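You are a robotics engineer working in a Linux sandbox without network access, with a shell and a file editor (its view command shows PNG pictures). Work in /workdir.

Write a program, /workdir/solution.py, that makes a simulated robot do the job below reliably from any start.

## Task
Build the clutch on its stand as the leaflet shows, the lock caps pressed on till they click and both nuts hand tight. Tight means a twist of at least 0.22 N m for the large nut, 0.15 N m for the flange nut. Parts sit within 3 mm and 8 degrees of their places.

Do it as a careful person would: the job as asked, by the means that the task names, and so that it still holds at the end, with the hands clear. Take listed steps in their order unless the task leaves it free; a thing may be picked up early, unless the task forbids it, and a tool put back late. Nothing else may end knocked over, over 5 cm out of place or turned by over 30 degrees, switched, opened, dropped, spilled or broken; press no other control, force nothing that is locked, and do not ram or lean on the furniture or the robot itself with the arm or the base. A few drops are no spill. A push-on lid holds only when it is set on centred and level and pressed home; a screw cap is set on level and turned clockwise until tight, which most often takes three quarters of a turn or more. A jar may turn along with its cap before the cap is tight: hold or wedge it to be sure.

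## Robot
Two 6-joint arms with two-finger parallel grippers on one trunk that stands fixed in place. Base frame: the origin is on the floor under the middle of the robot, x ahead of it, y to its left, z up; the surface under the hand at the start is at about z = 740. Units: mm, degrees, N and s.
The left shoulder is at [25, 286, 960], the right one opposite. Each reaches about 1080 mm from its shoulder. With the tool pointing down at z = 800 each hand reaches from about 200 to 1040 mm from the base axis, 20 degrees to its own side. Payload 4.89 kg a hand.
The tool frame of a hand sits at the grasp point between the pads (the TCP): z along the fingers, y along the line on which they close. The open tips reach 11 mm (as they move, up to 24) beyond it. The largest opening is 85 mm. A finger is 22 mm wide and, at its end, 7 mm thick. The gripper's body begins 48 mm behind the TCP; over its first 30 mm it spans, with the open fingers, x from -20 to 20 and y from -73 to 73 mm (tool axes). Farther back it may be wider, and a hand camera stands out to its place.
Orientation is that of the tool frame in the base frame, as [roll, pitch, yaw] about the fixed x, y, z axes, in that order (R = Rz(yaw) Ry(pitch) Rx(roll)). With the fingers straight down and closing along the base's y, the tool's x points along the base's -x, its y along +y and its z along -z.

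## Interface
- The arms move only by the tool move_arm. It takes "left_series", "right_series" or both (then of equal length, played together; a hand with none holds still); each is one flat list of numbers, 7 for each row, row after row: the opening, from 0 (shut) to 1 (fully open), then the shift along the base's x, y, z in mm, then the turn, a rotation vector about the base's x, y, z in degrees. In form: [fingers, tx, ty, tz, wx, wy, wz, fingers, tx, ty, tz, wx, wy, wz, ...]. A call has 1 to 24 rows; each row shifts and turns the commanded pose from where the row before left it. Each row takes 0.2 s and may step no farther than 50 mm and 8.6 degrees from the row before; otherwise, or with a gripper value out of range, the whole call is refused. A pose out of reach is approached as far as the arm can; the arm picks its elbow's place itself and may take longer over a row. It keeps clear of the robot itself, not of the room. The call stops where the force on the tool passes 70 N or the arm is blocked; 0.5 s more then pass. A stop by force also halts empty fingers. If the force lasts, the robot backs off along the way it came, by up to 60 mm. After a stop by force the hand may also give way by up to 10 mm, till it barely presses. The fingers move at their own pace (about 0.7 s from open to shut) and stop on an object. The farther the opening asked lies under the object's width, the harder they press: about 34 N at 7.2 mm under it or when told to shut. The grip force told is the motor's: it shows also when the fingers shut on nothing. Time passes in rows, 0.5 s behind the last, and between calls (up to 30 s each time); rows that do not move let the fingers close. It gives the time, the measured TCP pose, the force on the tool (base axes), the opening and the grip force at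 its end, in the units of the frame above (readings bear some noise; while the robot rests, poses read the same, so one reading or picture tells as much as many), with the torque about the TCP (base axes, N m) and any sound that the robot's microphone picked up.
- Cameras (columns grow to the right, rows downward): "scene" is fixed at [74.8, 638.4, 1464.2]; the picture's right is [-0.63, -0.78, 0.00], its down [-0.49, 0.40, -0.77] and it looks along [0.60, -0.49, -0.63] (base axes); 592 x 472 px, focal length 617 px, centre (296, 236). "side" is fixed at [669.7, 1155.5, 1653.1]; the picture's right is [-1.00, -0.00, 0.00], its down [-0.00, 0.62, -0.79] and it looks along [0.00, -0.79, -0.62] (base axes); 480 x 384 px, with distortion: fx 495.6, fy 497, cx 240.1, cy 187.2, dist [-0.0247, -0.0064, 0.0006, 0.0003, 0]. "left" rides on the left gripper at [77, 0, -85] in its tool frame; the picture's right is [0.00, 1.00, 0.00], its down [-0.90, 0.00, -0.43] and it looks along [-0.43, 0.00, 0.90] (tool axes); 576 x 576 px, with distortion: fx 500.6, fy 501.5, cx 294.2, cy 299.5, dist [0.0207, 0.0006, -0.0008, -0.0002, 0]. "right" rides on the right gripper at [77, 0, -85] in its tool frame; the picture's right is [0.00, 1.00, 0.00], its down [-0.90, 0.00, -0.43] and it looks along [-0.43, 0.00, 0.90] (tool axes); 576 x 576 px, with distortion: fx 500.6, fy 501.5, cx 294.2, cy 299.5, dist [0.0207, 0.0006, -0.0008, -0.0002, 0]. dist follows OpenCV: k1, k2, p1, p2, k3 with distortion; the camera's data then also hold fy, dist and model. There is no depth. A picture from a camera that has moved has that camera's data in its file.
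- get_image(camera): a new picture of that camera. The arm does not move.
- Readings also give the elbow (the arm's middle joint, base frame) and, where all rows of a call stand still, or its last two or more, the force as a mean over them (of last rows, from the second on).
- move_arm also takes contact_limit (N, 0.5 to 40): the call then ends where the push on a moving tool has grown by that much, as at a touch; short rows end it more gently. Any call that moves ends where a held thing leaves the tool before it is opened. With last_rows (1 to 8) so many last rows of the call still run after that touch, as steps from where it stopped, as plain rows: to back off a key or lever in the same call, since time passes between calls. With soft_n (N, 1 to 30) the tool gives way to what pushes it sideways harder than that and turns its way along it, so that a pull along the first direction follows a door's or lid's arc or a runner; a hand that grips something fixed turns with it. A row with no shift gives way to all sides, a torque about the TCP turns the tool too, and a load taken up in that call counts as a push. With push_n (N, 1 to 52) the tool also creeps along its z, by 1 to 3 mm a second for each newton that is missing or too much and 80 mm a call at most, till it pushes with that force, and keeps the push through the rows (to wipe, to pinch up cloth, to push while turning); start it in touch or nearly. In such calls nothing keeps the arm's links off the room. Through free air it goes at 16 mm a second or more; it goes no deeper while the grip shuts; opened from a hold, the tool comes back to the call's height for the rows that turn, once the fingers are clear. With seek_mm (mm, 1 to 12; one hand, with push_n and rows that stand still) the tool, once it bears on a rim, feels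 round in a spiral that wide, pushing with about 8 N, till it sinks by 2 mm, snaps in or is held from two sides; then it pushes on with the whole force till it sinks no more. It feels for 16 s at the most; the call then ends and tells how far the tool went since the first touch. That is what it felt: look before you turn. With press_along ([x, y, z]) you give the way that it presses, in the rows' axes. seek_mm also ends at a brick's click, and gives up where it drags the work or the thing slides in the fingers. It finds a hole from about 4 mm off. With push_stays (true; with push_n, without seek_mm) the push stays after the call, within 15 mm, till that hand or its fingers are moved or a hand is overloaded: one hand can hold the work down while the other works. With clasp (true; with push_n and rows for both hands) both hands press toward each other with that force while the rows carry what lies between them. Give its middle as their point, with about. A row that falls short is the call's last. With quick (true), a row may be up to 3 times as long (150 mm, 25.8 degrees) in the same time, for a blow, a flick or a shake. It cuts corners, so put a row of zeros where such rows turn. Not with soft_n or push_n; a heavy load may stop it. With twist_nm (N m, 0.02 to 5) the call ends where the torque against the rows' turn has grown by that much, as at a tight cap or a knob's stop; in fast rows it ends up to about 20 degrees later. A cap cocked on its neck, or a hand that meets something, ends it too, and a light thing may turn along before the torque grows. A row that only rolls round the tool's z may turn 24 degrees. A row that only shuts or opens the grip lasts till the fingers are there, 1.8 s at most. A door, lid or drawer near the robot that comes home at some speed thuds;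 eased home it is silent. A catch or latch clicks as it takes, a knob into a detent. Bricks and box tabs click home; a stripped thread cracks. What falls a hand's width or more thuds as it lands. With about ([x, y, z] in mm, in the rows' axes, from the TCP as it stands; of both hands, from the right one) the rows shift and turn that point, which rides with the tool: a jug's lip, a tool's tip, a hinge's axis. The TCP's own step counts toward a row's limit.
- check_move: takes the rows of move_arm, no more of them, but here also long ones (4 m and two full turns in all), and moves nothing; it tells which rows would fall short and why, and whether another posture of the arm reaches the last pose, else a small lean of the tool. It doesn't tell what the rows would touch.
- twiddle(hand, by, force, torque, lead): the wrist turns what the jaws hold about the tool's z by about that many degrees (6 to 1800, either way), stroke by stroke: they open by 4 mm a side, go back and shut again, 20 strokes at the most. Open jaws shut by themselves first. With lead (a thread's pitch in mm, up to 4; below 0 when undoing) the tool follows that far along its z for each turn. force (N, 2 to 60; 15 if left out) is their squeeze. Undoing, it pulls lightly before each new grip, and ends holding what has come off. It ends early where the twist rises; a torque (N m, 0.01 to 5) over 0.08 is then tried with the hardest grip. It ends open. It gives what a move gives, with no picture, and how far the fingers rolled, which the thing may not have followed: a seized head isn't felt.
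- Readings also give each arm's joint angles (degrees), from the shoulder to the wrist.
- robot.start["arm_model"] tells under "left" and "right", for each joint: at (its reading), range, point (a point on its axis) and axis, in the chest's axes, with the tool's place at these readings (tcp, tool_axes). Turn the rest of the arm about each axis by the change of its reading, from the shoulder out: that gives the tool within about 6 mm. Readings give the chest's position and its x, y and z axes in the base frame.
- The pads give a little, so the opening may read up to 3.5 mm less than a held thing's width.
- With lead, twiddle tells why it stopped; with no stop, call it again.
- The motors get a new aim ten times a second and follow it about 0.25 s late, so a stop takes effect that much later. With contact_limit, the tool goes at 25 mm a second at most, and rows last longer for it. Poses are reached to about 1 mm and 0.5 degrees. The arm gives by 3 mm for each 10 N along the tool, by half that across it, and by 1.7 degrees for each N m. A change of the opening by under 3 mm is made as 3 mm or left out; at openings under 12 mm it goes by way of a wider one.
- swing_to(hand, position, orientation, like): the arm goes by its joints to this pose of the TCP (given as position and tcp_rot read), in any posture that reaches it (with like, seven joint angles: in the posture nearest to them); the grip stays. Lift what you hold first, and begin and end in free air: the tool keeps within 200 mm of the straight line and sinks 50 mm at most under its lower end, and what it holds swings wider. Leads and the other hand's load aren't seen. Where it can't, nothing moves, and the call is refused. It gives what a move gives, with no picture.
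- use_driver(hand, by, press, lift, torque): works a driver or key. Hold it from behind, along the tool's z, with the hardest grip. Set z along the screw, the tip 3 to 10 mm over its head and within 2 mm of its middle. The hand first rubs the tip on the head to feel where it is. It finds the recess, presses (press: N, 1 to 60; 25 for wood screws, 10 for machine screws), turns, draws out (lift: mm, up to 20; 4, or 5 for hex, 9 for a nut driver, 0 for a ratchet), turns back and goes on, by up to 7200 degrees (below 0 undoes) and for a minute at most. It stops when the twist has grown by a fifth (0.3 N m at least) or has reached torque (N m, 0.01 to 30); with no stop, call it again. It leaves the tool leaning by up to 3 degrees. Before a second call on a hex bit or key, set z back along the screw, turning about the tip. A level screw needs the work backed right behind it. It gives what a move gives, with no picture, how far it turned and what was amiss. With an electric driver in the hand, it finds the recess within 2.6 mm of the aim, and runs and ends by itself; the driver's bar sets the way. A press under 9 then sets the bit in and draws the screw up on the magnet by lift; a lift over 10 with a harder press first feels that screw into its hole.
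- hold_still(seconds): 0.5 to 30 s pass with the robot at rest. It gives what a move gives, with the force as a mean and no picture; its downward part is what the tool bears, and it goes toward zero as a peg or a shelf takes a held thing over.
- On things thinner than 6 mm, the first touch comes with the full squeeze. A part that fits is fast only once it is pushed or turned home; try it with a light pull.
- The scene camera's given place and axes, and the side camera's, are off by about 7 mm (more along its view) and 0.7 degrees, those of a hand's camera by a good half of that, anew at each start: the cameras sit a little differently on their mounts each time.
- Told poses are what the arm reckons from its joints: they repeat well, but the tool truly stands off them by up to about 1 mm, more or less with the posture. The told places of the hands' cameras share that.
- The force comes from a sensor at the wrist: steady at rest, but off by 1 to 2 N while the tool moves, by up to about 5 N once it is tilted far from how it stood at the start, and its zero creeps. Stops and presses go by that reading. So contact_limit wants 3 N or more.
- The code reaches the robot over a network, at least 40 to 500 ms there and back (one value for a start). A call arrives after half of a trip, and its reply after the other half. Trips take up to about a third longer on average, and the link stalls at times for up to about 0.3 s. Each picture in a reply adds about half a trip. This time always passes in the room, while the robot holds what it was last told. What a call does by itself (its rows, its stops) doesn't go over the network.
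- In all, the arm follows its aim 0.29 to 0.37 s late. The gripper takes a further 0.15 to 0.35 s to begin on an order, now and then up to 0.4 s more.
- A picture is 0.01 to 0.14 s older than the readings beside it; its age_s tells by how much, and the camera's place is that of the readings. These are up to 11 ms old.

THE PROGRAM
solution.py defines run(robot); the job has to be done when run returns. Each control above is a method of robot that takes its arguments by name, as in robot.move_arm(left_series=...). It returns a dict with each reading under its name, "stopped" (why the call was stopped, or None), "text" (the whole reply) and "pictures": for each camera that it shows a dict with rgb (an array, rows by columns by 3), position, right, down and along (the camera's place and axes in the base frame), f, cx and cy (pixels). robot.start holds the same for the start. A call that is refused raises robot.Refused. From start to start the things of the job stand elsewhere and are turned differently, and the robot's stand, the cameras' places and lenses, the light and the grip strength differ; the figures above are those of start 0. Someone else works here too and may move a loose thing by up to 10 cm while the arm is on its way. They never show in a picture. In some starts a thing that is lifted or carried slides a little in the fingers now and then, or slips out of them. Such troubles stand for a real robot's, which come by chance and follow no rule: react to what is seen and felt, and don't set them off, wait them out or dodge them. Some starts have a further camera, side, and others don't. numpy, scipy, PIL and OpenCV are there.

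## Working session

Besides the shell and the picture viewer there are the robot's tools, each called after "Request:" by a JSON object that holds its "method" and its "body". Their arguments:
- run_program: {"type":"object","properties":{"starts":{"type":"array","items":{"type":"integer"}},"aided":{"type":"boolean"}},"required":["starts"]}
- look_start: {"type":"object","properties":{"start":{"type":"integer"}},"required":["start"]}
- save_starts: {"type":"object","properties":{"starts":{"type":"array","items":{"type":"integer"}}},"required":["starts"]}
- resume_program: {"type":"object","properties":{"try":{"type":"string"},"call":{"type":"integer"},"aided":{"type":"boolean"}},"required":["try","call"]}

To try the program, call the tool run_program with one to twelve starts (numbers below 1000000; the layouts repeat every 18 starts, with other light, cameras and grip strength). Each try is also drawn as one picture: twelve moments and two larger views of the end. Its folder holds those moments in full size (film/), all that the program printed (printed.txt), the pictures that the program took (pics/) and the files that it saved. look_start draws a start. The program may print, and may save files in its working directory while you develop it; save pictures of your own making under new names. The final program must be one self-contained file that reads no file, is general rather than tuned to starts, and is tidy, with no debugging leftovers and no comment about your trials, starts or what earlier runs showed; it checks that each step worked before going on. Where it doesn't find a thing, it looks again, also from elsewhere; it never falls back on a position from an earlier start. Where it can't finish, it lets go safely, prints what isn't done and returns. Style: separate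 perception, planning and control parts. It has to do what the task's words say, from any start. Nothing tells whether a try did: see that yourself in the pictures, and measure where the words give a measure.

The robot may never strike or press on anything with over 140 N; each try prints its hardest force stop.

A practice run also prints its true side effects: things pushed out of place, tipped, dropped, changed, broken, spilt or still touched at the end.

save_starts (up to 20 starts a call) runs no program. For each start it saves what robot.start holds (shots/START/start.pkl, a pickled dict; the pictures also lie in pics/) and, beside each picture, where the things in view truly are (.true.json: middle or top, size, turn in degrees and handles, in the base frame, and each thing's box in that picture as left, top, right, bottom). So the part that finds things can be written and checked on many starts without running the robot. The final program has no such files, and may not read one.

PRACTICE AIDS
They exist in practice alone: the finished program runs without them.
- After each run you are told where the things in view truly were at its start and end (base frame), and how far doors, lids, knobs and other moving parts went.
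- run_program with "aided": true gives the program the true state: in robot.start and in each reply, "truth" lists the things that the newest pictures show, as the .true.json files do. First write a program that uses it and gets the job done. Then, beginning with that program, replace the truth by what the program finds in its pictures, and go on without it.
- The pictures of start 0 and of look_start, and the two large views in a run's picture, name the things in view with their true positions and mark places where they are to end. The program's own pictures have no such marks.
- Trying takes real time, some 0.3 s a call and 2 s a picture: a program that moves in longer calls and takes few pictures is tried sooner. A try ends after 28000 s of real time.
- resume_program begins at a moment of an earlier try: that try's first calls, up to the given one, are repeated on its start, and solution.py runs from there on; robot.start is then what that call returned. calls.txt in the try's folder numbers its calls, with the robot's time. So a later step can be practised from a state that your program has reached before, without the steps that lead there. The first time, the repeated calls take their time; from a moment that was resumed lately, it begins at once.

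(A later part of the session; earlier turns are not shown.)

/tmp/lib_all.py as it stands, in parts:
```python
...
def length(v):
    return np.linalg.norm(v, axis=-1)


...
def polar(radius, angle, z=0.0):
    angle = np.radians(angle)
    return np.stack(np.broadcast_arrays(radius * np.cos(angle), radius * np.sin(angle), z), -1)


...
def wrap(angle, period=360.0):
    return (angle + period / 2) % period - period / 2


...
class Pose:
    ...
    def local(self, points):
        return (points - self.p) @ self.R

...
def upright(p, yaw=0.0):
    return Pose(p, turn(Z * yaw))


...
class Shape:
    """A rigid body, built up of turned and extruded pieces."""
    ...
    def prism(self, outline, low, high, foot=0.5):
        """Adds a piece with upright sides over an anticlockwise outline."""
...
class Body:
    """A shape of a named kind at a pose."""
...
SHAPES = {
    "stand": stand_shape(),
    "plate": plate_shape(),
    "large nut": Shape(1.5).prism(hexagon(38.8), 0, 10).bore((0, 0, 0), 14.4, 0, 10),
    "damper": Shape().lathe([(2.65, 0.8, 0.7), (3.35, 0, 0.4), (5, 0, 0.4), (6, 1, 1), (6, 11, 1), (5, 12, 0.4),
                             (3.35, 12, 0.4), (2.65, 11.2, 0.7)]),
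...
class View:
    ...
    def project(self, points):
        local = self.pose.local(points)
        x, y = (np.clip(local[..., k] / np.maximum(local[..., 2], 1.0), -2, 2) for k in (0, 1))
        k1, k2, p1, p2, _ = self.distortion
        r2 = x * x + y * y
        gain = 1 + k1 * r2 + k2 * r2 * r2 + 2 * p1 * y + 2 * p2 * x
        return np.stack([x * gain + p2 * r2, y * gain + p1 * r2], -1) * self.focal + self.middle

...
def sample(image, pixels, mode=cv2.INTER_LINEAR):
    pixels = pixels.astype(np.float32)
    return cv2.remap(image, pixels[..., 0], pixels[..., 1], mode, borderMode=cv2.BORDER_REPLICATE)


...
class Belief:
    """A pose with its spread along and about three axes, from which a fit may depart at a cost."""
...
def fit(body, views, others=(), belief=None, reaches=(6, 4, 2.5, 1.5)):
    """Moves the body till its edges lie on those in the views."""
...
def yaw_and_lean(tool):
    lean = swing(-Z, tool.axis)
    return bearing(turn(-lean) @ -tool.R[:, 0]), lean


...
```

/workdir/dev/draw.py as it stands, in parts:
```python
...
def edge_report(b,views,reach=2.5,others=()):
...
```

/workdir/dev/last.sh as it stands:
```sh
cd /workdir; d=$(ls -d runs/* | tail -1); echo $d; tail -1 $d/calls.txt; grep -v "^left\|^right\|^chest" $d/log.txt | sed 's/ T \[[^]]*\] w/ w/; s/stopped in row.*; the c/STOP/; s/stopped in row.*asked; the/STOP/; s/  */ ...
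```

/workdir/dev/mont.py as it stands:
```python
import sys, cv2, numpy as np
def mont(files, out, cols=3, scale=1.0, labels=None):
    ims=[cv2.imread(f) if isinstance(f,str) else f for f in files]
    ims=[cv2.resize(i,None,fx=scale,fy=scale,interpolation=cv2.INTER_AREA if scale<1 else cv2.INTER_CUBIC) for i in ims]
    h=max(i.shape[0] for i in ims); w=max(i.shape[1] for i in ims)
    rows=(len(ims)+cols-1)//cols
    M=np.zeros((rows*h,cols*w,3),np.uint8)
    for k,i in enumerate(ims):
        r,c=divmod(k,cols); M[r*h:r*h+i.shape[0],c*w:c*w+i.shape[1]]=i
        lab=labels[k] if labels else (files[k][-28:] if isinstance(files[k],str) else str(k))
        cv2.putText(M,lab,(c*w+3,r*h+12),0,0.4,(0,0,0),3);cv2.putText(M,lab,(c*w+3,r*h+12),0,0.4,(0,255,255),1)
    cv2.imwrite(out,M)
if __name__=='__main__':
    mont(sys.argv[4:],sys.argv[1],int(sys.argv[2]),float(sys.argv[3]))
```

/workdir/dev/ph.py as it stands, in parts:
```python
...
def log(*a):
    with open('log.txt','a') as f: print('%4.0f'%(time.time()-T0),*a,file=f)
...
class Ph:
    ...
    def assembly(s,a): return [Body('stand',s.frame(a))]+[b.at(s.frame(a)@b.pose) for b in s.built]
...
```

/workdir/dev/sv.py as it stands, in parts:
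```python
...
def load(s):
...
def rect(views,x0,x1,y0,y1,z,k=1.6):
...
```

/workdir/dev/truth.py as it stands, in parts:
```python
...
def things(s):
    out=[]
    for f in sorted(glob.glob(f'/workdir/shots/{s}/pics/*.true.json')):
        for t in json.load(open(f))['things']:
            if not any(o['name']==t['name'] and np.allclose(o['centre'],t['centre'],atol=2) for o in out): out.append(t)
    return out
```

```bash
cd /workdir && sed -i 's/s\/ T \\\[\[^]\]\*\\\]\/\/;/s\/ T \\[[^]]*\\] w\/ w\/;/' dev/last.sh; bash dev/last.sh
```

```text
runs/020_start0
491 990.5 s move_arm
 14 measured ring c(641.86 469.04 752.95) yaw -2.2 tilt 8.8 s 0.68
 19 at grasp [-0.04 -0.07 0.01] z 782.4 F [ 0.5 -0.4 0.1] w 13.3 
 21 before grip ring c(641.90 469.02 752.86) yaw -1.9 tilt 8.6 s 0.73 moved [-0.03 -0.03 0.09]
 23 gripped z 782.4 F [ 0.5 -0.1 -0.1] w 2.3 
 25 in grip ring c(643.05 468.96 752.90) yaw -3.1 tilt 8.7 s 0.74 moved [-1.02 -0.62 0.06]
 27 lifted z 812.3 F [-0.3 -0.4 -0.9] w 2.3 
 35 in hand ring c(688.58 -1.36 815.55) yaw -76.1 tilt 1.4 s 0.75 moved [-0.24 0.14 2.12] [ 1.32 -0.18 0.03]
 36 stand off [-0.24 -0.27 0. ] 0.75
 38 hover err [-0.03 0.26 18.43] z 839.9 F [-0.1 -0.4 -0.2] w 2.3 
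 42 lowered [-0.16 -0.01 0.63] z 822.1 F [ 0.9 -0.7 2.4] w 2.3 
 47 released z 820.5 F [-0.1 0. 0.9] w 10.1 
 57 CHECK ring c(688.44 -1.35 799.18) yaw -76.3 tilt 0.2 s 0.72 off [-0.25 0.09 1.18] [-0.07 0.15 -0.23]
 60 SAVED ring 611.7
 68 measured cap c(659.15 -403.46 753.16) yaw 3.2 tilt 1.0 s 0.75
 73 at grasp [-0.42 -0.53 0.1 ] z 776.8 F [-0.2 -0.2 0.7] w 19.5 
 75 before grip cap c(659.12 -403.68 753.15) yaw -0.0 tilt 0.3 s 0.70 moved [0.22 0.04 0.01]
 77 gripped z 776.9 F [-0.3 0.1 0.8] w 12.1 
 79 in grip cap c(658.68 -403.69 753.15) yaw -0.0 tilt 0.4 s 0.65 moved [0.23 0.48 0.01]
 80 lifted z 806.5 F [-0.2 -0.4 0.4] w 12.1 
 93 in hand cap c(719.09 28.53 819.00) yaw -136.6 tilt 0.5 s 0.65 moved [-0.04 0.04 0.01] [ 0.41 -0.27 0.01]
 93 stand off [ 0.04 -0.1 -0. ] 0.7
 95 hover err [ 0.11 0.09 18.39] z 841.0 F [-0.4 0. 0.8] w 12.1 
 100 lowered [ 0.21 -0.01 5.09] z 827.7 F [ 0.1 -1.1 2.5] w 12.1 
 115 push 5 [0.04 0.02 4.99] z 827.6 F [-0.4 -0.8 5.2] w 12.1 
 126 push 12 [0.75 0.02 4.49] z 827.1 F [-0.1 0.3 10.1] w 12.1 
 136 push 20 [0.92 0.02 4.29] z 826.9 F [-2.8 -1.6 19.3] w 12.1 
 143 push 30 [1.16 0.18 4.09] z 826.7 F [-4.3 -4.6 28.6] w 12.1 
 143 ion: [719.5, 28.5, 827.3]
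 145 in hand cap c(719.89 28.47 802.83) yaw -136.6 tilt 0.3 s 0.69 moved [-0.01 -0.06 0.01] [ 0.66 0.07 -0.02]
 145 stand off [ 0.13 -0.34 0. ] 0.74
 168 released z 827.5 F [-0.6 0.1 1.6] w 15.6 
 186 CHECK cap c(719.74 28.02 801.17) yaw -0.6 tilt 1.6 s 0.84 off [ 0.56 -0.41 2.35] [-0.55 -1.51 -1.52]
 195 measured cap c(547.70 -178.53 752.86) yaw -0.1 tilt 0.5 s 0.79
 201 at grasp [0.22 0.03 0.1 ] z 776.5 F [-0.2 0. 0.7] w 19.5 
 203 before grip cap c(547.62 -178.54 752.86) yaw 0.0 tilt 0.5 s 0.56 moved [ 0.01 0.1 -0. ]
 204 gripped z 776.5 F [-0.5 -0.2 0.6] w 12.1 
 206 in grip cap c(547.63 -178.47 752.85) yaw 0.0 tilt 0.3 s 0.59 moved [-0.06 0.08 0.01]
 208 lifted z 806.8 F [-0.1 -0.3 -0.1] w 12.1 
 214 in hand cap c(645.90 10.55 819.13) yaw -16.7 tilt 0.0 s 0.64 moved [-0.03 -0.04 0.01] [-0.05 0.23 -0.02]
 214 stand off [ 0.01 -0.25 0.01] 0.74
 216 hover err [-0.11 0.46 17.99] z 840.5 F [-0.1 -0.1 0.7] w 12.1 
 221 lowered [-0.01 0.16 5.29] z 827.8 F [-0.8 -0.2 3.3] w 12.1 
 239 released z 827.6 F [0.2 0.3 3.4] w 15.6 
 255 CHECK cap c(646.41 10.22 801.04) yaw 7.4 tilt 1.5 s 0.82 off [ 0.36 -0.06 2.21] [ 0.58 -1.39 6.48]
 263 push 4 [ 0.29 -0.38 3.12] z 830.2 F [-0.8 -0.3 1.8] w 0.0 
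 283 push 8 [ 0.59 -0.08 2.82] z 829.9 F [-1.7 -0.8 7.3] w 0.0 
 305 push 12 [ 0.39 -0.28 1.52] z 828.6 F [-3. -1.8 12.8] w 0.0 {'heard': 'snap'}
 325 push 16 [0.19 0.02 1.22] z 828.3 F [-4.2 -2. 17. ] w 0.0 
 346 push 20 [0.19 0.22 1.12] z 828.2 F [-4.8 -2.6 19.3] w 0.0 
 368 push 25 [0.19 0.72 1.32] z 828.4 F [-5.8 -3.3 23.8] w 0.0 
 389 push 32 [0.29 0.82 1.32] z 828.4 F [-9.2 -3.1 31.8] w 0.0 
 403 CHECK cap c(646.48 11.32 800.08) yaw -3.8 tilt 1.2 s 0.83 off [0.43 1.04 1.25] [ 1.08 -0.62 -4.75]
 414 measured cap c(869.93 -314.22 743.71) yaw -1.8 tilt 0.2 s 0.81
 419 at grasp [-0.3 0.53 0.15] z 767.4 F [-0.4 -0.1 0.7] w 19.9 
 420 before grip cap c(870.26 -314.08 743.71) yaw 0.0 tilt 0.3 s 0.76 moved [-0.32 0.14 0. ]
 422 gripped z 767.6 F [-0.4 0. 0.7] w 12.1 
 424 in grip cap c(870.29 -313.56 743.70) yaw 0.0 tilt 0.4 s 0.67 moved [-0.35 0.66 0.01]
 426 lifted z 797.2 F [-0.3 -0.2 0.1] w 12.1 
 431 in hand cap c(697.86 -43.70 819.07) yaw 13.2 tilt 0.5 s 0.64 moved [-0.02 0.09 0.01] [ 0.76 -0.05 -0.01]
 431 stand off [0.17 0.05 0. ] 0.71
 433 hover err [ 0.03 0.16 18.33] z 840.6 F [ 0. -0.1 0.6] w 12.1 
 437 lowered [-0.41 0.1 5.73] z 828.0 F [-1.2 -1.6 4.8] w 12.1 
 449 released z 828.0 F [0. 0.2 0.6] w 15.6 
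 459 CHECK cap c(697.21 -44.22 801.25) yaw -1.4 tilt 2.3 s 0.81 off [-1.12 -0.25 2.42] [ 1.87 -1.32 -2.36]
 476 push 32 [-0.2 0.37 0.82] z 827.9 F [-8.5 -3.9 31.4] w 0.0 {'heard': 'snap'}
 492 CHECK cap c(697.31 -44.72 800.45) yaw -0.6 tilt 1.2 s 0.84 off [-1.02 -0.75 1.63] [ 1.2 0.14 -1.59]
 496 SAVED caps 767.6
 506 measured spacer c(653.65 130.38 747.36) yaw -0.3 tilt 1.5 s 0.79
 511 at grasp [-0.22 -0.35 -0.06] z 770.6 F [-0.2 -0.1 0.7] w 30.4 
 512 before grip spacer c(653.62 130.29 747.33) yaw -2.1 tilt 0.4 s 0.71 moved [ 0.03 -0.09 0.02]
 514 gripped z 770.7 F [-0.2 -0.3 0.8] w 19.5 
 516 in grip spacer c(653.67 130.21 747.34) yaw -2.4 tilt 1.0 s 0.68 moved [-0.02 -0.17 0.02]
 518 lifted z 800.6 F [ 0.3 -0.4 -0.2] w 19.5 
 523 in hand spacer c(688.19 -1.30 850.69) yaw -3.2 tilt 0.8 s 0.68 moved [-0. 0.04 0.03] [0.64 0.19 0.77]
 524 stand off [ 0.14 -0.09 0. ] 0.75
 525 hover err [-0.11 0.25 53.9 ] z 871.6 F [-0.2 -0.4 0.1] w 19.5 
 531 lowered [0.09 0.15 7.6 ] z 825.3 F [-0.4 0.3 0.4] w 19.5 
 533 released z 825.3 F [-0.3 0.2 0.8] w 22.6 
 544 CHECK spacer c(688.45 -1.40 794.63) yaw -1.4 tilt 1.9 s 0.74 off [ 0.07 -0.11 0.34] [-0.99 -1.58 -2.37]
 544 SAVED spacer 801.1
 556 measured drum c(808.01 406.35 771.07) yaw 14.3 tilt 0.3 s 0.77
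 561 at grasp [ 0.32 -0.37 0.18] z 808.5 F [ 0.1 -0.6 0.5] w 35.5 
 563 before grip drum c(808.05 406.34 770.77) yaw 14.2 tilt 0.3 s 0.76 moved [-0.04 -0.02 0.3 ]
 566 gripped z 808.5 F [ 0.2 -0.4 0.6] w 25.7 
 567 in grip drum c(808.06 406.13 770.82) yaw 14.2 tilt 0.3 s 0.76 moved [-0.06 -0.23 0.25]
 570 lifted z 837.7 F [-0.3 0.4 -5.5] w 25.7 
 576 in hand drum c(688.06 -1.43 861.51) yaw 15.2 tilt 0.1 s 0.77 moved [-0.11 -0.01 0.23] [-0.06 -0.11 0.07]
 576 stand off [ 0.22 -0.09 -0. ] 0.8
 578 hover err [-0.29 0.01 38.22] z 868.1 F [-0.2 -0.3 -4.5] w 25.7 
 595 lowered [0.31 0.21 5.52] z 835.4 F [-0.2 -0.7 -3.9] w 25.7 STOP 
 602 released z 835.5 F [-0.3 -0.6 0.5] w 34.3 
 612 CHECK drum c(688.35 -1.16 797.91) yaw 15.0 tilt 0.2 s 0.79 off [-0.03 0.13 5.67] [ 0.11 0.18 -0.18]
 612 SAVED drum 837.7
 624 measured washer c(600.92 280.32 761.27) yaw 11.0 tilt 0.3 s 0.80
 628 at grasp [-0.9 -0.09 0.54] z 782.8 F [-0.7 -0.4 0.6] w 36.3 
 630 before grip washer c(601.08 280.22 761.26) yaw -2.5 tilt 1.6 s 0.75 moved [-0.15 -0.1 0.01]
 632 gripped z 782.9 F [-0.6 -0.5 0.6] w 26.1 
 634 in grip washer c(601.13 280.10 761.24) yaw 3.5 tilt 1.4 s 0.74 moved [-0.21 -0.22 0.02]
 636 lifted z 812.0 F [ 0.1 -0.2 0.1] w 26.1 
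 642 in hand washer c(687.70 -1.41 852.39) yaw 0.5 tilt 1.0 s 0.73 moved [-0.09 -0.04 0.01] [ 0.04 -1.25 3.11]
 643 stand off [ 0.19 -0.05 0. ] 0.7
 644 hover err [-0.82 -0.15 28.4 ] z 871.7 F [-0.5 -0.2 0.3] w 26.1 
 652 lowered [-0.38 -0.15 2.9 ] z 846.2 F [-0.5 -0.3 0.6] w 26.1 
 656 released z 846.1 F [-0.5 -0.1 0.7] w 30.8 
 667 CHECK washer c(688.23 -1.39 822.45) yaw 8.6 tilt 0.2 s 0.84 off [-0.16 -0.1 0.79] [-0.18 -0.17 7.7 ]
 667 SAVED washer 871.8
 679 measured flange nut c(618.96 227.19 755.01) yaw -1.8 tilt 0.4 s 0.75
 684 at grasp [-0.34 -0.35 -0.15] z 776.2 F [ 0.7 -0.1 0.6] w 29.2 
 685 before grip flange nut c(619.26 227.31 755.01) yaw -2.7 tilt 0.8 s 0.79 moved [-0.3 0.13 -0. ]
 688 gripped z 776.4 F [ 0.9 -0.3 0.8] w 18.7 
 689 in grip flange nut c(619.37 226.83 755.02) yaw -2.3 tilt 0.5 s 0.75 moved [-0.42 -0.35 -0. ]
 691 lifted z 806.0 F [-1. 0.9 0.2] w 18.7 
 701 in hand flange nut c(687.66 -1.16 855.67) yaw 125.0 tilt 0.9 s 0.83 moved [-0.06 -0.11 0.01] [ 0.44 0.34 -0.58]
 701 stand off [-0.02 0.24 -0. ] 0.78
 703 hover err [-0.91 -0.42 24.01] z 875.2 F [-0.4 0. -0.1] w 18.7 
 713 lowered [-0.19 0.25 8.91] z 860.1 F [0.5 0.8 0.8] w 18.7 STOP 
 713 SAVED flange_on 899.2
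 760 stroke [-0.41 -0.29 7.81] (np.float64(-175.0), array([ 0.1 , 0.01, -0. ])) z 859.0 F [1.3 2.3 5.3] w 18.7 T [ 0.04 -0.02 0.02]
 831 stroke [-0.2 -0.19 5.81] (np.float64(-174.9), array([-0.1 , -0.01, 0. ])) z 857.0 F [1.3 2.3 4.4] w 18.7 T [0. 0.06 0.02]
 910 stroke [-0.05 -0.2 4.51] (np.float64(-174.69991273349308), array([-0.11, 0.09, 0. ])) z 855.7 F [0.3 2.5 3.6] w 18.7 T [ 0.13 -0.21 0.03]
 970 stroke [ 0.2 -0.14 3.21] (np.float64(-174.8), array([-0.2 , -0.02, 0. ])) z 854.4 F [-0.1 2.2 3.6] w 19.1 T [ 0.1 -0.14 0.02]
1021 stroke [ 0.09 -0.05 2.01] (np.float64(-174.6), array([ 0., 0., -0.])) z 853.2 F [1.6 4.2 4.7] w 18.7 T [ 0.02 -0.2 0.04]
1083 stroke [ 0.15 -0.09 0.71] (np.float64(-174.6000872665069), array([-0.09, -0.11, 0. ])) z 851.9 F [0.8 3.6 4.8] w 19.1 T [ 0.22 -0.25 0.02]
1143 stroke [-0.45 -0.46 -0.39] (np.float64(-174.20000000000002), array([-0.01, 0.1 , 0. ])) z 850.8 F [-0.2 0. 1.1] w 19.1 STOPommanded pose is T [-0.12 -0.05 -0.03]
1143 85.0
STOPommanded pose is now the measured one
1152 released z 850.8 F [-0.3 0.2 0.6] w 27.3 
1161 CHECK flange nut c(688.40 -1.26 830.58) yaw -173.0 tilt 1.3 s 0.80 off [0.03 0.03 0.92] [-1.24 -0.33 0.24]
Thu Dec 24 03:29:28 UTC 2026
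```

```bash
cd /workdir
cd dev && python3 - <<'E'
from sv import *
ims=[]
for s in range(18):
    st=pickle.load(open(f'../shots/{s}/start.pkl','rb'));ims.append(st['pictures']['scene']['rgb'][:,:,::-1].copy())
    T=things(s);print(s,[(t['name'][:5],t['centre'][:2],t.get('turn')) for t in T if 'board' in t['name'] or 'stand' in t['name']],st['left_position'],st['right_position'],st['chest position'],st['pictures']['scene']['position'])
mont(ims,'../view/a.png',5,.5)
D=load(3)
for v in D['right'][0]: print(v.e['name'],v.tool.p,yaw_and_lean(v.tool))
E
```

```text
0 [('clutc', [687.0, -1.0], None)] [538.3, 157.4, 1086.1] [664.6, -305.9, 1099.0] [0.1, -0.0, 960.0] [  74.8  638.4 1464.2]
1 [('clutc', [578.0, -24.0], None)] [593.0, 110.5, 1046.9] [465.9, -311.6, 1106.7] [-0.0, -0.0, 959.9] [ 176.2  113.2 1859.7]
2 [('clutc', [549.0, -54.0], None)] [555.6, 74.1, 1061.8] [608.2, -449.1, 1079.5] [-0.3, -0.0, 960.1] [ 108.8 -165.9 2227.4]
3 [('clutc', [789.0, -57.0], None)] [624.5, 221.8, 1066.3] [526.3, -345.3, 1089.0] [0.1, -0.2, 960.1] [ 832.2   -6.7 1879.2]
4 [('clutc', [623.0, 21.0], None)] [540.2, 148.6, 1093.0] [610.7, -422.9, 1028.2] [-0.2, -0.0, 959.9] [ 223.6 -138.8 1891.2]
5 [('clutc', [603.0, -29.0], None)] [550.6, 103.2, 1115.5] [561.6, -291.2, 1061.4] [-0.0, -0.1, 960.0] [ 757.7   81.1 1892.3]
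6 [('clutc', [691.0, 38.0], None)] [536.0, 161.7, 1052.1] [643.1, -266.9, 1060.3] [-0.1, 0.0, 960.0] [ 734.3  232.9 2232.5]
7 [('clutc', [797.0, 25.0], None)] [537.6, 156.4, 1089.7] [652.0, -388.5, 1019.6] [0.0, -0.1, 960.1] [ 516.6  347.7 1852. ]
8 [('clutc', [606.0, -114.0], None)] [542.7, 141.1, 1016.2] [490.0, -350.2, 1114.9] [-0.0, -0.0, 960.2] [  46.1   22.  2162.3]
9 [('clutc', [669.0, 12.0], None)] [514.1, 223.2, 1059.6] [574.4, -222.1, 1064.2] [0.0, 0.0, 960.1] [ 919.6 -172.8 1811.1]
10 [('clutc', [486.0, 21.0], None)] [549.0, 110.2, 1046.7] [455.0, -327.0, 1097.9] [-0.0, -0.2, 960.1] [ 772.8  649.6 1609.6]
11 [('clutc', [707.0, 64.0], None)] [531.8, 177.6, 1064.0] [531.5, -178.1, 1090.5] [-0.0, -0.0, 960.1] [ 844.4    2.8 1890.6]
12 [('clutc', [652.0, -61.0], None)] [553.2, 93.3, 1093.0] [506.6, -330.1, 1113.6] [-0.0, 0.2, 959.9] [ 331.7  -64.  1897.3]
13 [('clutc', [732.0, -18.0], None)] [531.1, 178.1, 1089.5] [517.9, -214.2, 1081.8] [-0.1, 0.0, 959.9] [ 815.7 -102.6 1910.6]
14 [('clutc', [808.0, -6.0], None)] [540.5, 150.2, 1040.2] [648.1, -333.9, 1076.0] [-0.2, -0.0, 960.1] [ 761.7  -67.5 1892.9]
15 [('clutc', [580.0, 8.0], None)] [543.2, 138.8, 1069.2] [517.9, -315.1, 1091.2] [0.0, 0.0, 960.0] [ 899.6 -297.8 2155.1]
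16 [('clutc', [477.0, -26.0], None)] [528.1, 188.0, 1090.7] [638.6, -296.2, 1093.4] [0.1, -0.1, 960.0] [ 162.7 -147.1 1824.4]
17 [('clutc', [689.0, -13.0], None)] [688.2, 265.2, 1018.0] [619.0, -274.2, 1090.0] [0.1, -0.1, 960.1] [ 348.6  107.  1872.2]
over [ 543.9 -240.8 1110.8] (np.float64(0.025620616478647173), array([-0.2, 14.6,  0. ]))
over [ 762.5 -239.7 1098.1] (np.float64(0.091267802568601), array([ 0.19,  5.  , -0.  ]))
survey [ 849.4 -457.5  967.7] (np.float64(0.17384701202531705), array([ 0.15, 14.9 , -0.  ]))
survey [ 631.7 -457.5  966.7] (np.float64(0.10000000000000174), array([-0.03, 14.8 ,  0.  ]))
survey [ 630.8 -317.   967.7] (np.float64(0.1130764841992973), array([-0.13, 14.9 ,  0.  ]))
survey [ 851.  -316.8  968.7] (np.float64(0.1999999999999955), array([-0.05, 14.9 ,  0.  ]))
stand [ 833.5 -177.8  921.2] (np.float64(0.11763270240770626), array([-0.14, 20.  ,  0.  ]))
stand [755.4 -57.7 879. ] (np.float64(-0.06509437785784393), array([  0.17, -19.8 ,   0.  ]))
stand [789.7 -53.2 886.3] (np.float64(-110.20026180005239), array([-0.01, -0.32,  0.  ]))
stand [783.4 -57.8 886.2] (np.float64(7.0167092985348775e-15), array([ 0.3,  0. , -0. ]))
stand [791.2 -61.  886.5] (np.float64(109.79947639949653), array([-0.29,  0.21,  0.  ]))
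```

View /workdir/view/a.png

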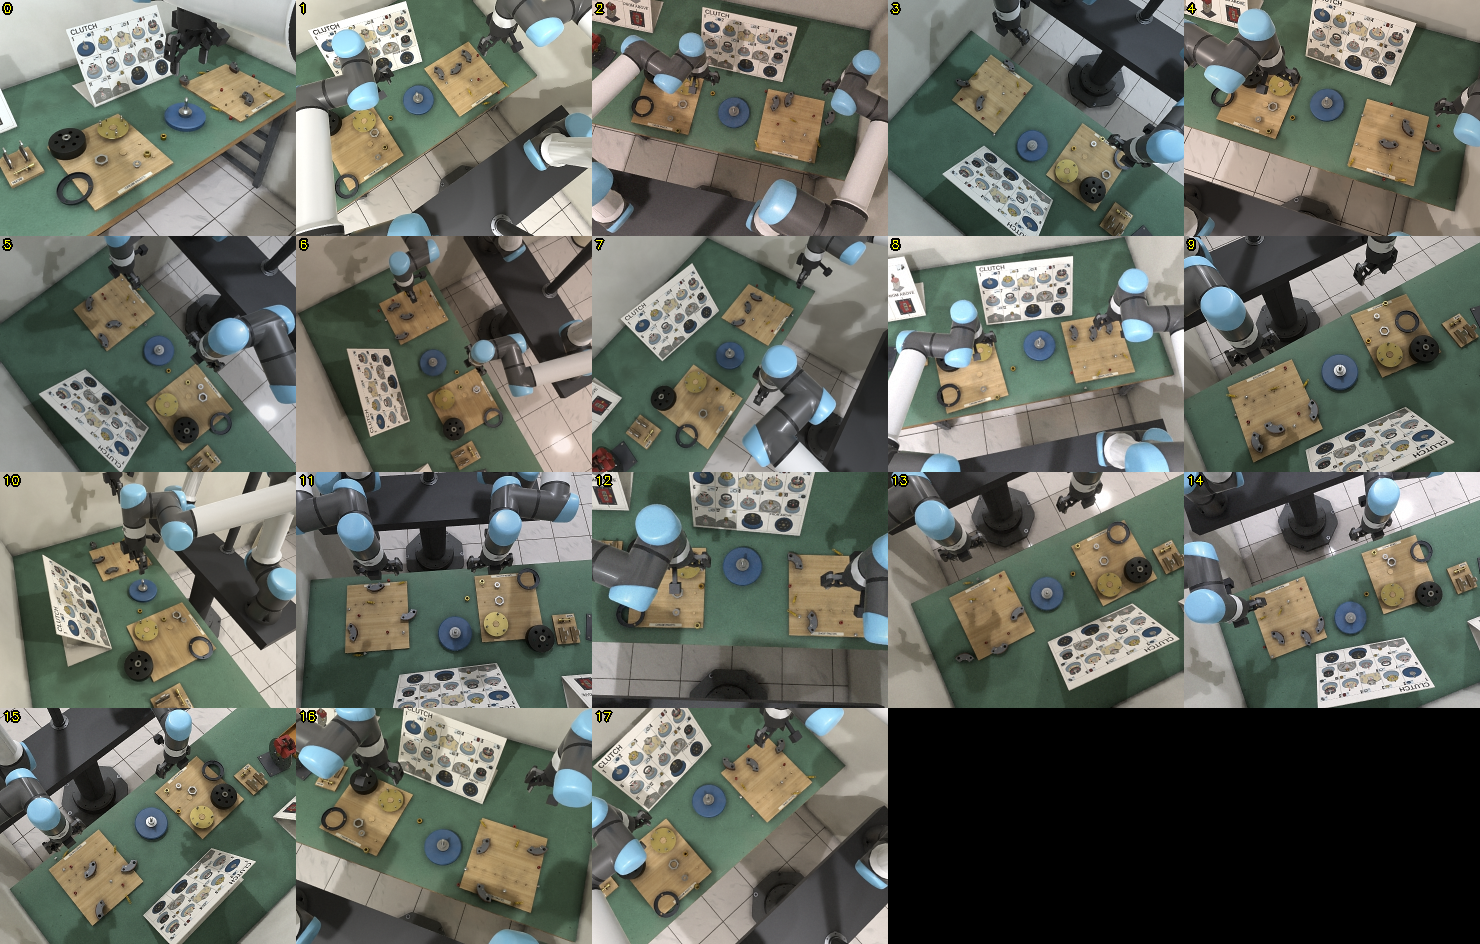

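```bash
cd /workdir/dev && cat > /tmp/b.py <<'E'
from sv import *
SHAPES['board']=Shape(4.0).prism(np.array([(-155,-139,0),(155,-139,0),(155,139,0),(-155,139,0)]),0,9)
SHAPES['board'].CELL=1.0
out={};M={'left':[],'right':[]}
for s in range(18):
    D=load(s)
    for side in D:
        vs,sp=D[side];ov=[v for v in vs if v.e['name']=='over'];sv=[v for v in vs if v.e['name']=='survey']
        y0,y1=(sp[1]+80,sp[1]+520) if side=='left' else (sp[1]-560,sp[1]-80)
        x0,x1=sp[0]-300,sp[0]+260
        im=rect(sv+ov,x0,x1,y0,y1,749,1).astype(float)+1
        m=((im[...,2]/im[...,1]>1.08)&(im[...,1]/im[...,0]>1.2)).astype(np.uint8);m=cv2.morphologyEx(m,cv2.MORPH_OPEN,np.ones((15,15)))
        c=max(cv2.findContours(m,0,2)[0],key=cv2.contourArea);(u,v),(w,h),a=cv2.minAreaRect(c)
        b=Body('board',upright((x1-v,y1-u,sp[2]),-wrap(a,90)))
        b=fit(b,sv,belief=Belief(b.pose,(30,30,2),(.1,.1,30)),reaches=(20,12,8,4,2.5,1.5))
        print(s,side,say(b),'stand in board',b.pose.local(sp))
        out[s,side]=(b.pose.p,b.pose.R)
        if s in(0,5): edge_report(b,sv)
        k=2.2;x,y=np.meshgrid(np.arange(165,-165,-1/k),np.arange(150,-150,-1/k),indexing='ij');P=b.pose@np.stack([x,y,0*x+9],-1)
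        best=np.full(x.shape,1e9);im=np.zeros((*x.shape,3),np.uint8)
        for v in sv:
            u=v.project(P);d=length(u-(294,230));d[(u.min(-1)<0)|(u.max(-1)>575)|((u[...,1]>365)&(abs(u[...,0]-294)>130))]=2e9
            mm=d<best;im[mm]=sample(v.rgb,u)[mm];best[mm]=d[mm]
        M[side].append(im[:,:,::-1])
pickle.dump(out,open('../data/boards.pkl','wb'))
ims=[np.median(M[k],0).astype(np.uint8).copy() for k in M]
for im in ims:
    for g in range(-150,151,25): cv2.putText(im,'-%d'%g,(0,int((165-g)*2.2)+4),0,.35,(0,255,255));cv2.putText(im,'|%d'%g,(int((150-g)*2.2)-1,10),0,.35,(0,255,255))
mont(ims,'../view/a.png',2)
E
time python3 - < /tmp/b.py
```

```text
0 left board c(700.81 320.36 746.96) yaw -0.1 tilt 0.1 s 0.68 stand in board [ -12.14 -321.61   -1.97]
   r 139.0 z 9.0 -> r 135.88 z 24.74  n 234 clar 0.78 med 0.17
   r 155.0 z 9.0 -> r 154.75 z 8.15  n 250 clar 0.84 med 0.23
0 right board c(700.19 -280.04 746.35) yaw 0.1 tilt 0.1 s 0.69 stand in board [-12.21 278.29  -1.5 ]
   r 139.0 z 9.0 -> r 138.96 z 10.29  n 235 clar 0.87 med 0.11
   r 155.0 z 9.0 -> r 154.98 z 4.98  n 252 clar 0.93 med 0.13
1 left board c(547.13 316.98 746.01) yaw -0.5 tilt 0.0 s 0.66 stand in board [  33.57 -340.51   -1.73]
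1 right board c(550.18 -280.22 745.41) yaw 0.2 tilt 0.1 s 0.58 stand in board [ 29.68 256.35  -0.93]
2 left board c(549.48 269.25 744.75) yaw -0.2 tilt 0.1 s 0.53 stand in board [  -0.16 -324.01   -0.2 ]
2 right board c(549.47 -330.08 746.68) yaw -0.0 tilt 0.0 s 0.76 stand in board [ -1.42 275.81  -1.87]
3 left board c(700.73 216.49 746.47) yaw 1.2 tilt 0.1 s 0.70 stand in board [  82.33 -274.06   -0.93]
3 right board c(699.91 -380.21 744.59) yaw -0.1 tilt 0.1 s 0.64 stand in board [ 88.52 323.9   -0.45]
4 left board c(566.68 320.48 747.36) yaw -1.3 tilt 0.0 s 0.76 stand in board [  61.84 -297.56   -2.63]
4 right board c(549.96 -278.97 746.09) yaw -0.1 tilt 0.1 s 0.74 stand in board [ 72.12 301.1   -1.4 ]
5 left board c(659.44 272.52 745.19) yaw -1.7 tilt 0.0 s 0.83 stand in board [ -48.16 -301.35   -1.41]
   r 139.0 z 9.0 -> r 139.07 z 9.63  n 236 clar 0.92 med 0.09
   r 155.0 z 9.0 -> r 154.74 z 8.34  n 249 clar 0.98 med 0.16
5 right board c(650.35 -330.06 747.47) yaw -0.0 tilt 0.0 s 0.74 stand in board [-47.26 301.18  -2.7 ]
   r 139.0 z 9.0 -> r 137.96 z 15.28  n 233 clar 0.94 med 0.14
   r 155.0 z 9.0 -> r 154.55 z 8.89  n 249 clar 0.95 med 0.06
6 left board c(650.37 318.74 745.50) yaw -0.3 tilt 0.1 s 0.56 stand in board [  42.47 -281.14   -0.38]
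6 right board c(649.74 -281.32 744.79) yaw -0.2 tilt 0.2 s 0.79 stand in board [ 40.59 318.42  -1.66]
7 left board c(777.99 313.55 745.48) yaw -1.6 tilt 0.1 s 0.70 stand in board [  26.34 -288.58   -2.04]
7 right board c(808.06 -278.11 745.05) yaw -1.6 tilt 0.2 s 0.72 stand in board [-19.03 300.37  -1.12]
8 left board c(539.97 224.27 746.25) yaw 6.0 tilt 0.0 s 0.76 stand in board [  30.93 -342.96   -2.43]
8 right board c(548.94 -381.59 745.39) yaw -0.3 tilt 0.1 s 0.77 stand in board [ 55.82 266.59  -1.41]
9 left board c(642.80 306.97 744.73) yaw -7.7 tilt 0.0 s 0.54 stand in board [  66.24 -289.65   -0.35]
9 right board c(660.45 -284.44 747.62) yaw -5.7 tilt 0.0 s 0.57 stand in board [-20.96 295.9   -3.28]
10 left board c(493.84 319.32 746.45) yaw -0.1 tilt 0.0 s 0.73 stand in board [  -8.23 -298.71   -2.34]
10 right board c(498.88 -279.42 745.19) yaw -0.1 tilt 0.1 s 0.72 stand in board [-14.42 301.14  -1.39]
11 left board c(599.69 319.51 745.49) yaw -0.3 tilt 0.0 s 0.53 stand in board [ 108.25 -255.46   -0.73]
11 right board c(599.68 -279.37 745.90) yaw 0.1 tilt 0.0 s 0.73 stand in board [107.3  343.76  -1.4 ]
12 left board c(564.55 221.07 746.89) yaw 0.7 tilt 0.1 s 0.67 stand in board [  83.53 -282.73   -1.78]
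12 right board c(549.64 -380.03 745.37) yaw -0.3 tilt 0.0 s 0.58 stand in board [100.34 319.58  -1.24]Traceback (most recent call last):
  File "<stdin>", line 13, in <module>
ValueError: max() iterable argument is empty

real	0m32.055s
user	0m27.559s
sys	0m1.079s
```

View /workdir/view/a.png

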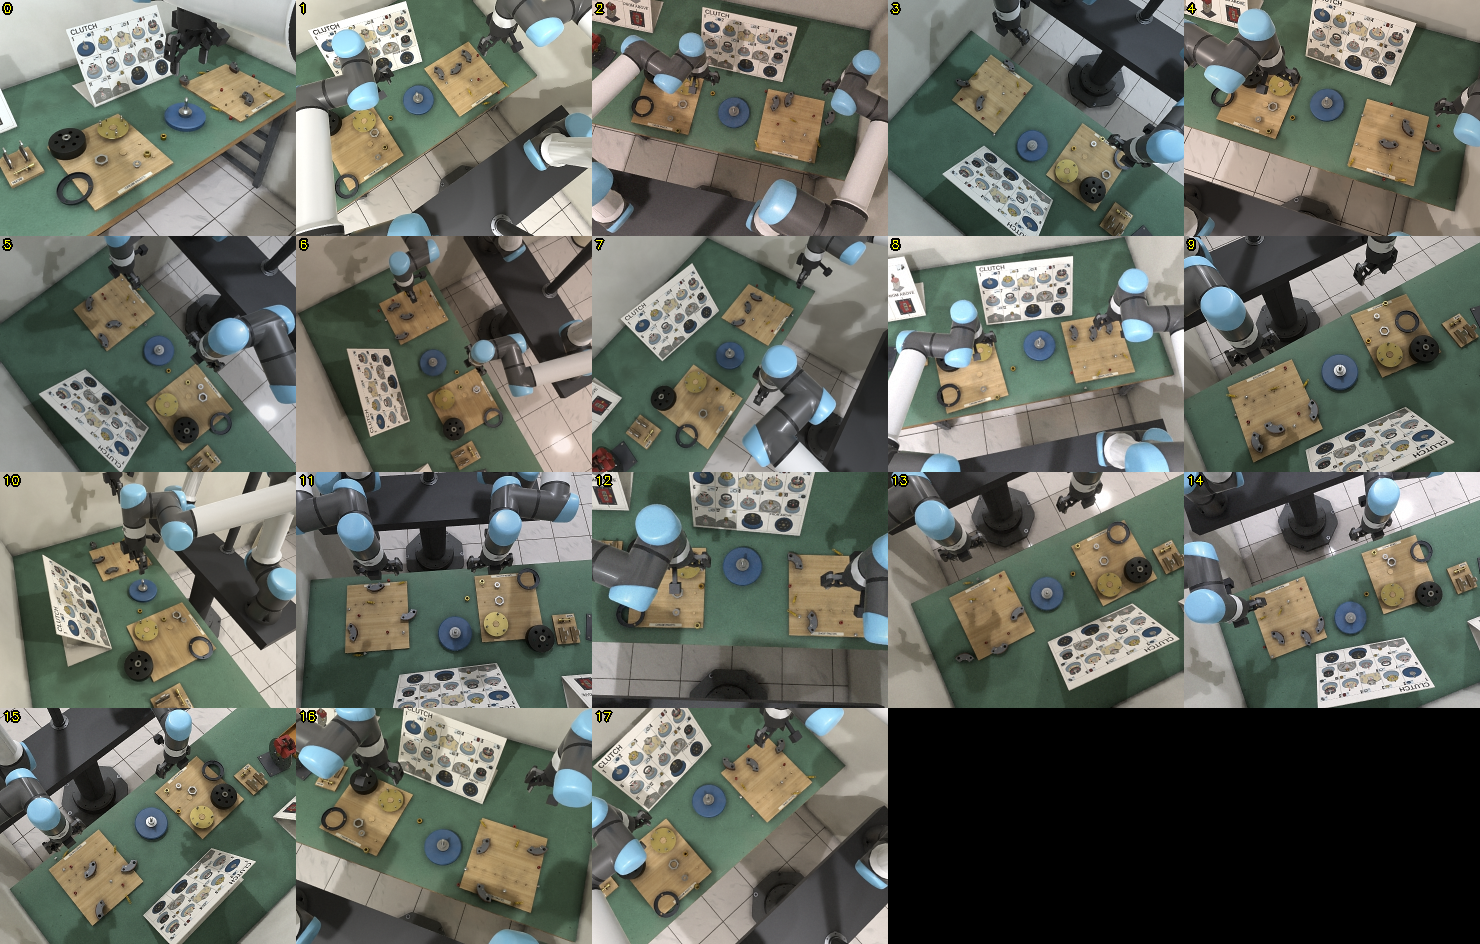

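```bash
cd /workdir/dev && python3 - <<'E'
t=open('/tmp/b.py').read()
t=t.replace("m=((im[...,2]/im[...,1]>1.08)&(im[...,1]/im[...,0]>1.2))","mat=np.median(np.vstack([sample(v.rgb,v.project(sp+polar(95,np.arange(0,360,3)))[None])[0] for v in vs if v.e['name']=='stand']),0);L=np.log(im[...,::-1]/mat);m=((L[...,0]-L[...,1]>.3)&(L[...,2]-L[...,1]<-.05))")
t=t.replace("(30,30,2),(.1,.1,30)","(30,30,.01),(.01,.01,30)").replace("155,","155.5,").replace("139,","140,")
t=t.replace("print(s,side,say(b),'stand in board',b.pose.local(sp))","wood=np.median(im[m>0],0)[::-1];blue=np.median(np.vstack([sample(v.rgb,v.project(sp+polar(50,np.arange(0,360,3),21))[None])[0] for v in vs if v.e['name']=='stand']),0);ch=lambda c:np.log(c[::2]/c[1]);print(s,side,'%.2f'%b.score,mat,ch(mat),'wood',ch(wood)-ch(mat),np.log(wood[1]/mat[1]).round(2),'blue',ch(blue)-ch(mat),'grain %.1f'%sv[0].grain)")
t=t.replace("if s in(0,5): edge_report(b,sv)","")
open('/tmp/b.py','w').write(t)
E
time python3 - < /tmp/b.py
```

```text
0 left 0.63 [ 97. 125. 104.] [-0.25 -0.18] wood [ 0.41 -0.2 ] 0.28 blue [-0.01  0.43] grain 4.0
0 right 0.57 [117. 147. 121.] [-0.23 -0.19] wood [ 0.41 -0.13] 0.21 blue [-0.03  0.42] grain 5.5
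1 left 0.59 [ 91. 119.  99.] [-0.27 -0.18] wood [ 0.43 -0.17] 0.31 blue [-0.02  0.42] grain 4.3
1 right 0.56 [102. 125. 101.] [-0.2  -0.21] wood [ 0.42 -0.14] 0.3 blue [-0.02  0.42] grain 4.2
2 left 0.45 [ 96. 121.  99.] [-0.23 -0.2 ] wood [ 0.43 -0.2 ] 0.14 blue [-0.01  0.44] grain 3.7
2 right 0.64 [ 95. 124. 104.] [-0.27 -0.18] wood [ 0.42 -0.16] 0.27 blue [-0.02  0.43] grain 3.8
3 left 0.65 [ 86. 115. 103.] [-0.29 -0.11] wood [ 0.42 -0.17] 0.44 blue [-0.02  0.43] grain 4.6
3 right 0.59 [ 76. 102.  90.] [-0.29 -0.13] wood [ 0.45 -0.15] 0.35 blue [-0.    0.43] grain 4.0
4 left 0.72 [ 89.  116.5  95. ] [-0.27 -0.2 ] wood [ 0.44 -0.18] 0.3 blue [-0.01  0.43] grain 3.9
4 right 0.62 [103. 127. 103.] [-0.21 -0.21] wood [ 0.42 -0.15] 0.23 blue [-0.03  0.41] grain 3.7
5 left 0.60 [ 81. 107.  95.] [-0.28 -0.12] wood [ 0.41 -0.21] 0.37 blue [-0.02  0.44] grain 5.4
5 right 0.72 [ 78. 106.  91.] [-0.31 -0.15] wood [ 0.44 -0.16] 0.29 blue [0.   0.44] grain 3.6
6 left 0.45 [ 88. 111.  92.] [-0.23 -0.19] wood [ 0.41 -0.18] 0.36 blue [-0.01  0.42] grain 4.5
6 right 0.62 [ 84. 109.  89.] [-0.26 -0.2 ] wood [ 0.43 -0.16] 0.2 blue [-0.02  0.45] grain 4.3
7 left 0.71 [69. 91. 79.] [-0.28 -0.14] wood [ 0.44 -0.16] 0.39 blue [-0.02  0.43] grain 4.4
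7 right 0.71 [ 84. 101.  83.] [-0.18 -0.2 ] wood [ 0.42 -0.17] 0.3 blue [-0.02  0.42] grain 4.3
8 left 0.69 [110. 149. 134.] [-0.3  -0.11] wood [ 0.43 -0.16] 0.27 blue [-0.02  0.41] grain 5.6
8 right 0.66 [ 94. 129. 116.] [-0.32 -0.11] wood [ 0.43 -0.14] 0.3 blue [-0.    0.41] grain 4.1
9 left 0.48 [ 82. 113.  94.] [-0.32 -0.18] wood [ 0.43 -0.21] 0.24 blue [-0.01  0.44] grain 4.5
9 right 0.59 [74. 99. 83.] [-0.29 -0.18] wood [ 0.43 -0.17] 0.3 blue [-0.02  0.44] grain 4.2
10 left 0.65 [ 94. 117.  94.] [-0.22 -0.22] wood [ 0.42 -0.19] 0.29 blue [-0.01  0.42] grain 5.5
10 right 0.60 [109.5 142.  117. ] [-0.26 -0.19] wood [ 0.41 -0.16] 0.14 blue [-0.02  0.42] grain 4.0
11 left 0.47 [ 83. 109.  95.] [-0.27 -0.14] wood [ 0.43 -0.19] 0.24 blue [-0.02  0.43] grain 3.9
11 right 0.51 [ 84. 112. 101.] [-0.29 -0.1 ] wood [ 0.42 -0.17] 0.28 blue [-0.03  0.43] grain 3.7
12 left 0.58 [61. 85. 75.] [-0.33 -0.13] wood [ 0.44 -0.2 ] 0.25 blue [-0.01  0.44] grain 3.4
12 right 0.55 [ 80. 103.  87.] [-0.25 -0.17] wood [ 0.43 -0.16] 0.33 blue [-0.02  0.44] grain 3.9
13 left 0.65 [ 68.  100.5  92. ] [-0.39 -0.09] wood [ 0.44 -0.18] 0.35 blue [-0.02  0.43] grain 4.6
13 right 0.51 [70. 95. 83.] [-0.31 -0.14] wood [ 0.43 -0.17] 0.28 blue [0.   0.44] grain 3.5
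14 left 0.57 [ 84. 115. 103.] [-0.31 -0.11] wood [ 0.42 -0.16] 0.35 blue [-0.05  0.41] grain 3.7
14 right 0.63 [ 92.  118.  109.5] [-0.25 -0.07] wood [ 0.41 -0.18] 0.32 blue [-0.04  0.38] grain 4.2
15 left 0.64 [ 90. 115.  97.] [-0.25 -0.17] wood [ 0.42 -0.22] 0.22 blue [-0.    0.44] grain 4.4
15 right 0.54 [ 80. 108.  92.] [-0.3  -0.16] wood [ 0.43 -0.16] 0.26 blue [-0.01  0.45] grain 4.0
16 left 0.53 [ 84. 105.  83.] [-0.22 -0.24] wood [ 0.44 -0.2 ] 0.17 blue [-0.02  0.44] grain 4.9
16 right 0.53 [ 98. 123.  98.] [-0.23 -0.23] wood [ 0.43 -0.15] 0.2 blue [-0.02  0.44] grain 3.8
17 left 0.50 [70. 95. 82.] [-0.31 -0.15] wood [ 0.45 -0.18] 0.31 blue [-0.03  0.44] grain 5.0
17 right 0.56 [ 97. 131. 113.] [-0.3  -0.15] wood [ 0.43 -0.15] 0.25 blue [-0.03  0.44] grain 3.9
real	0m43.110s
user	0m39.247s
sys	0m1.099s
```

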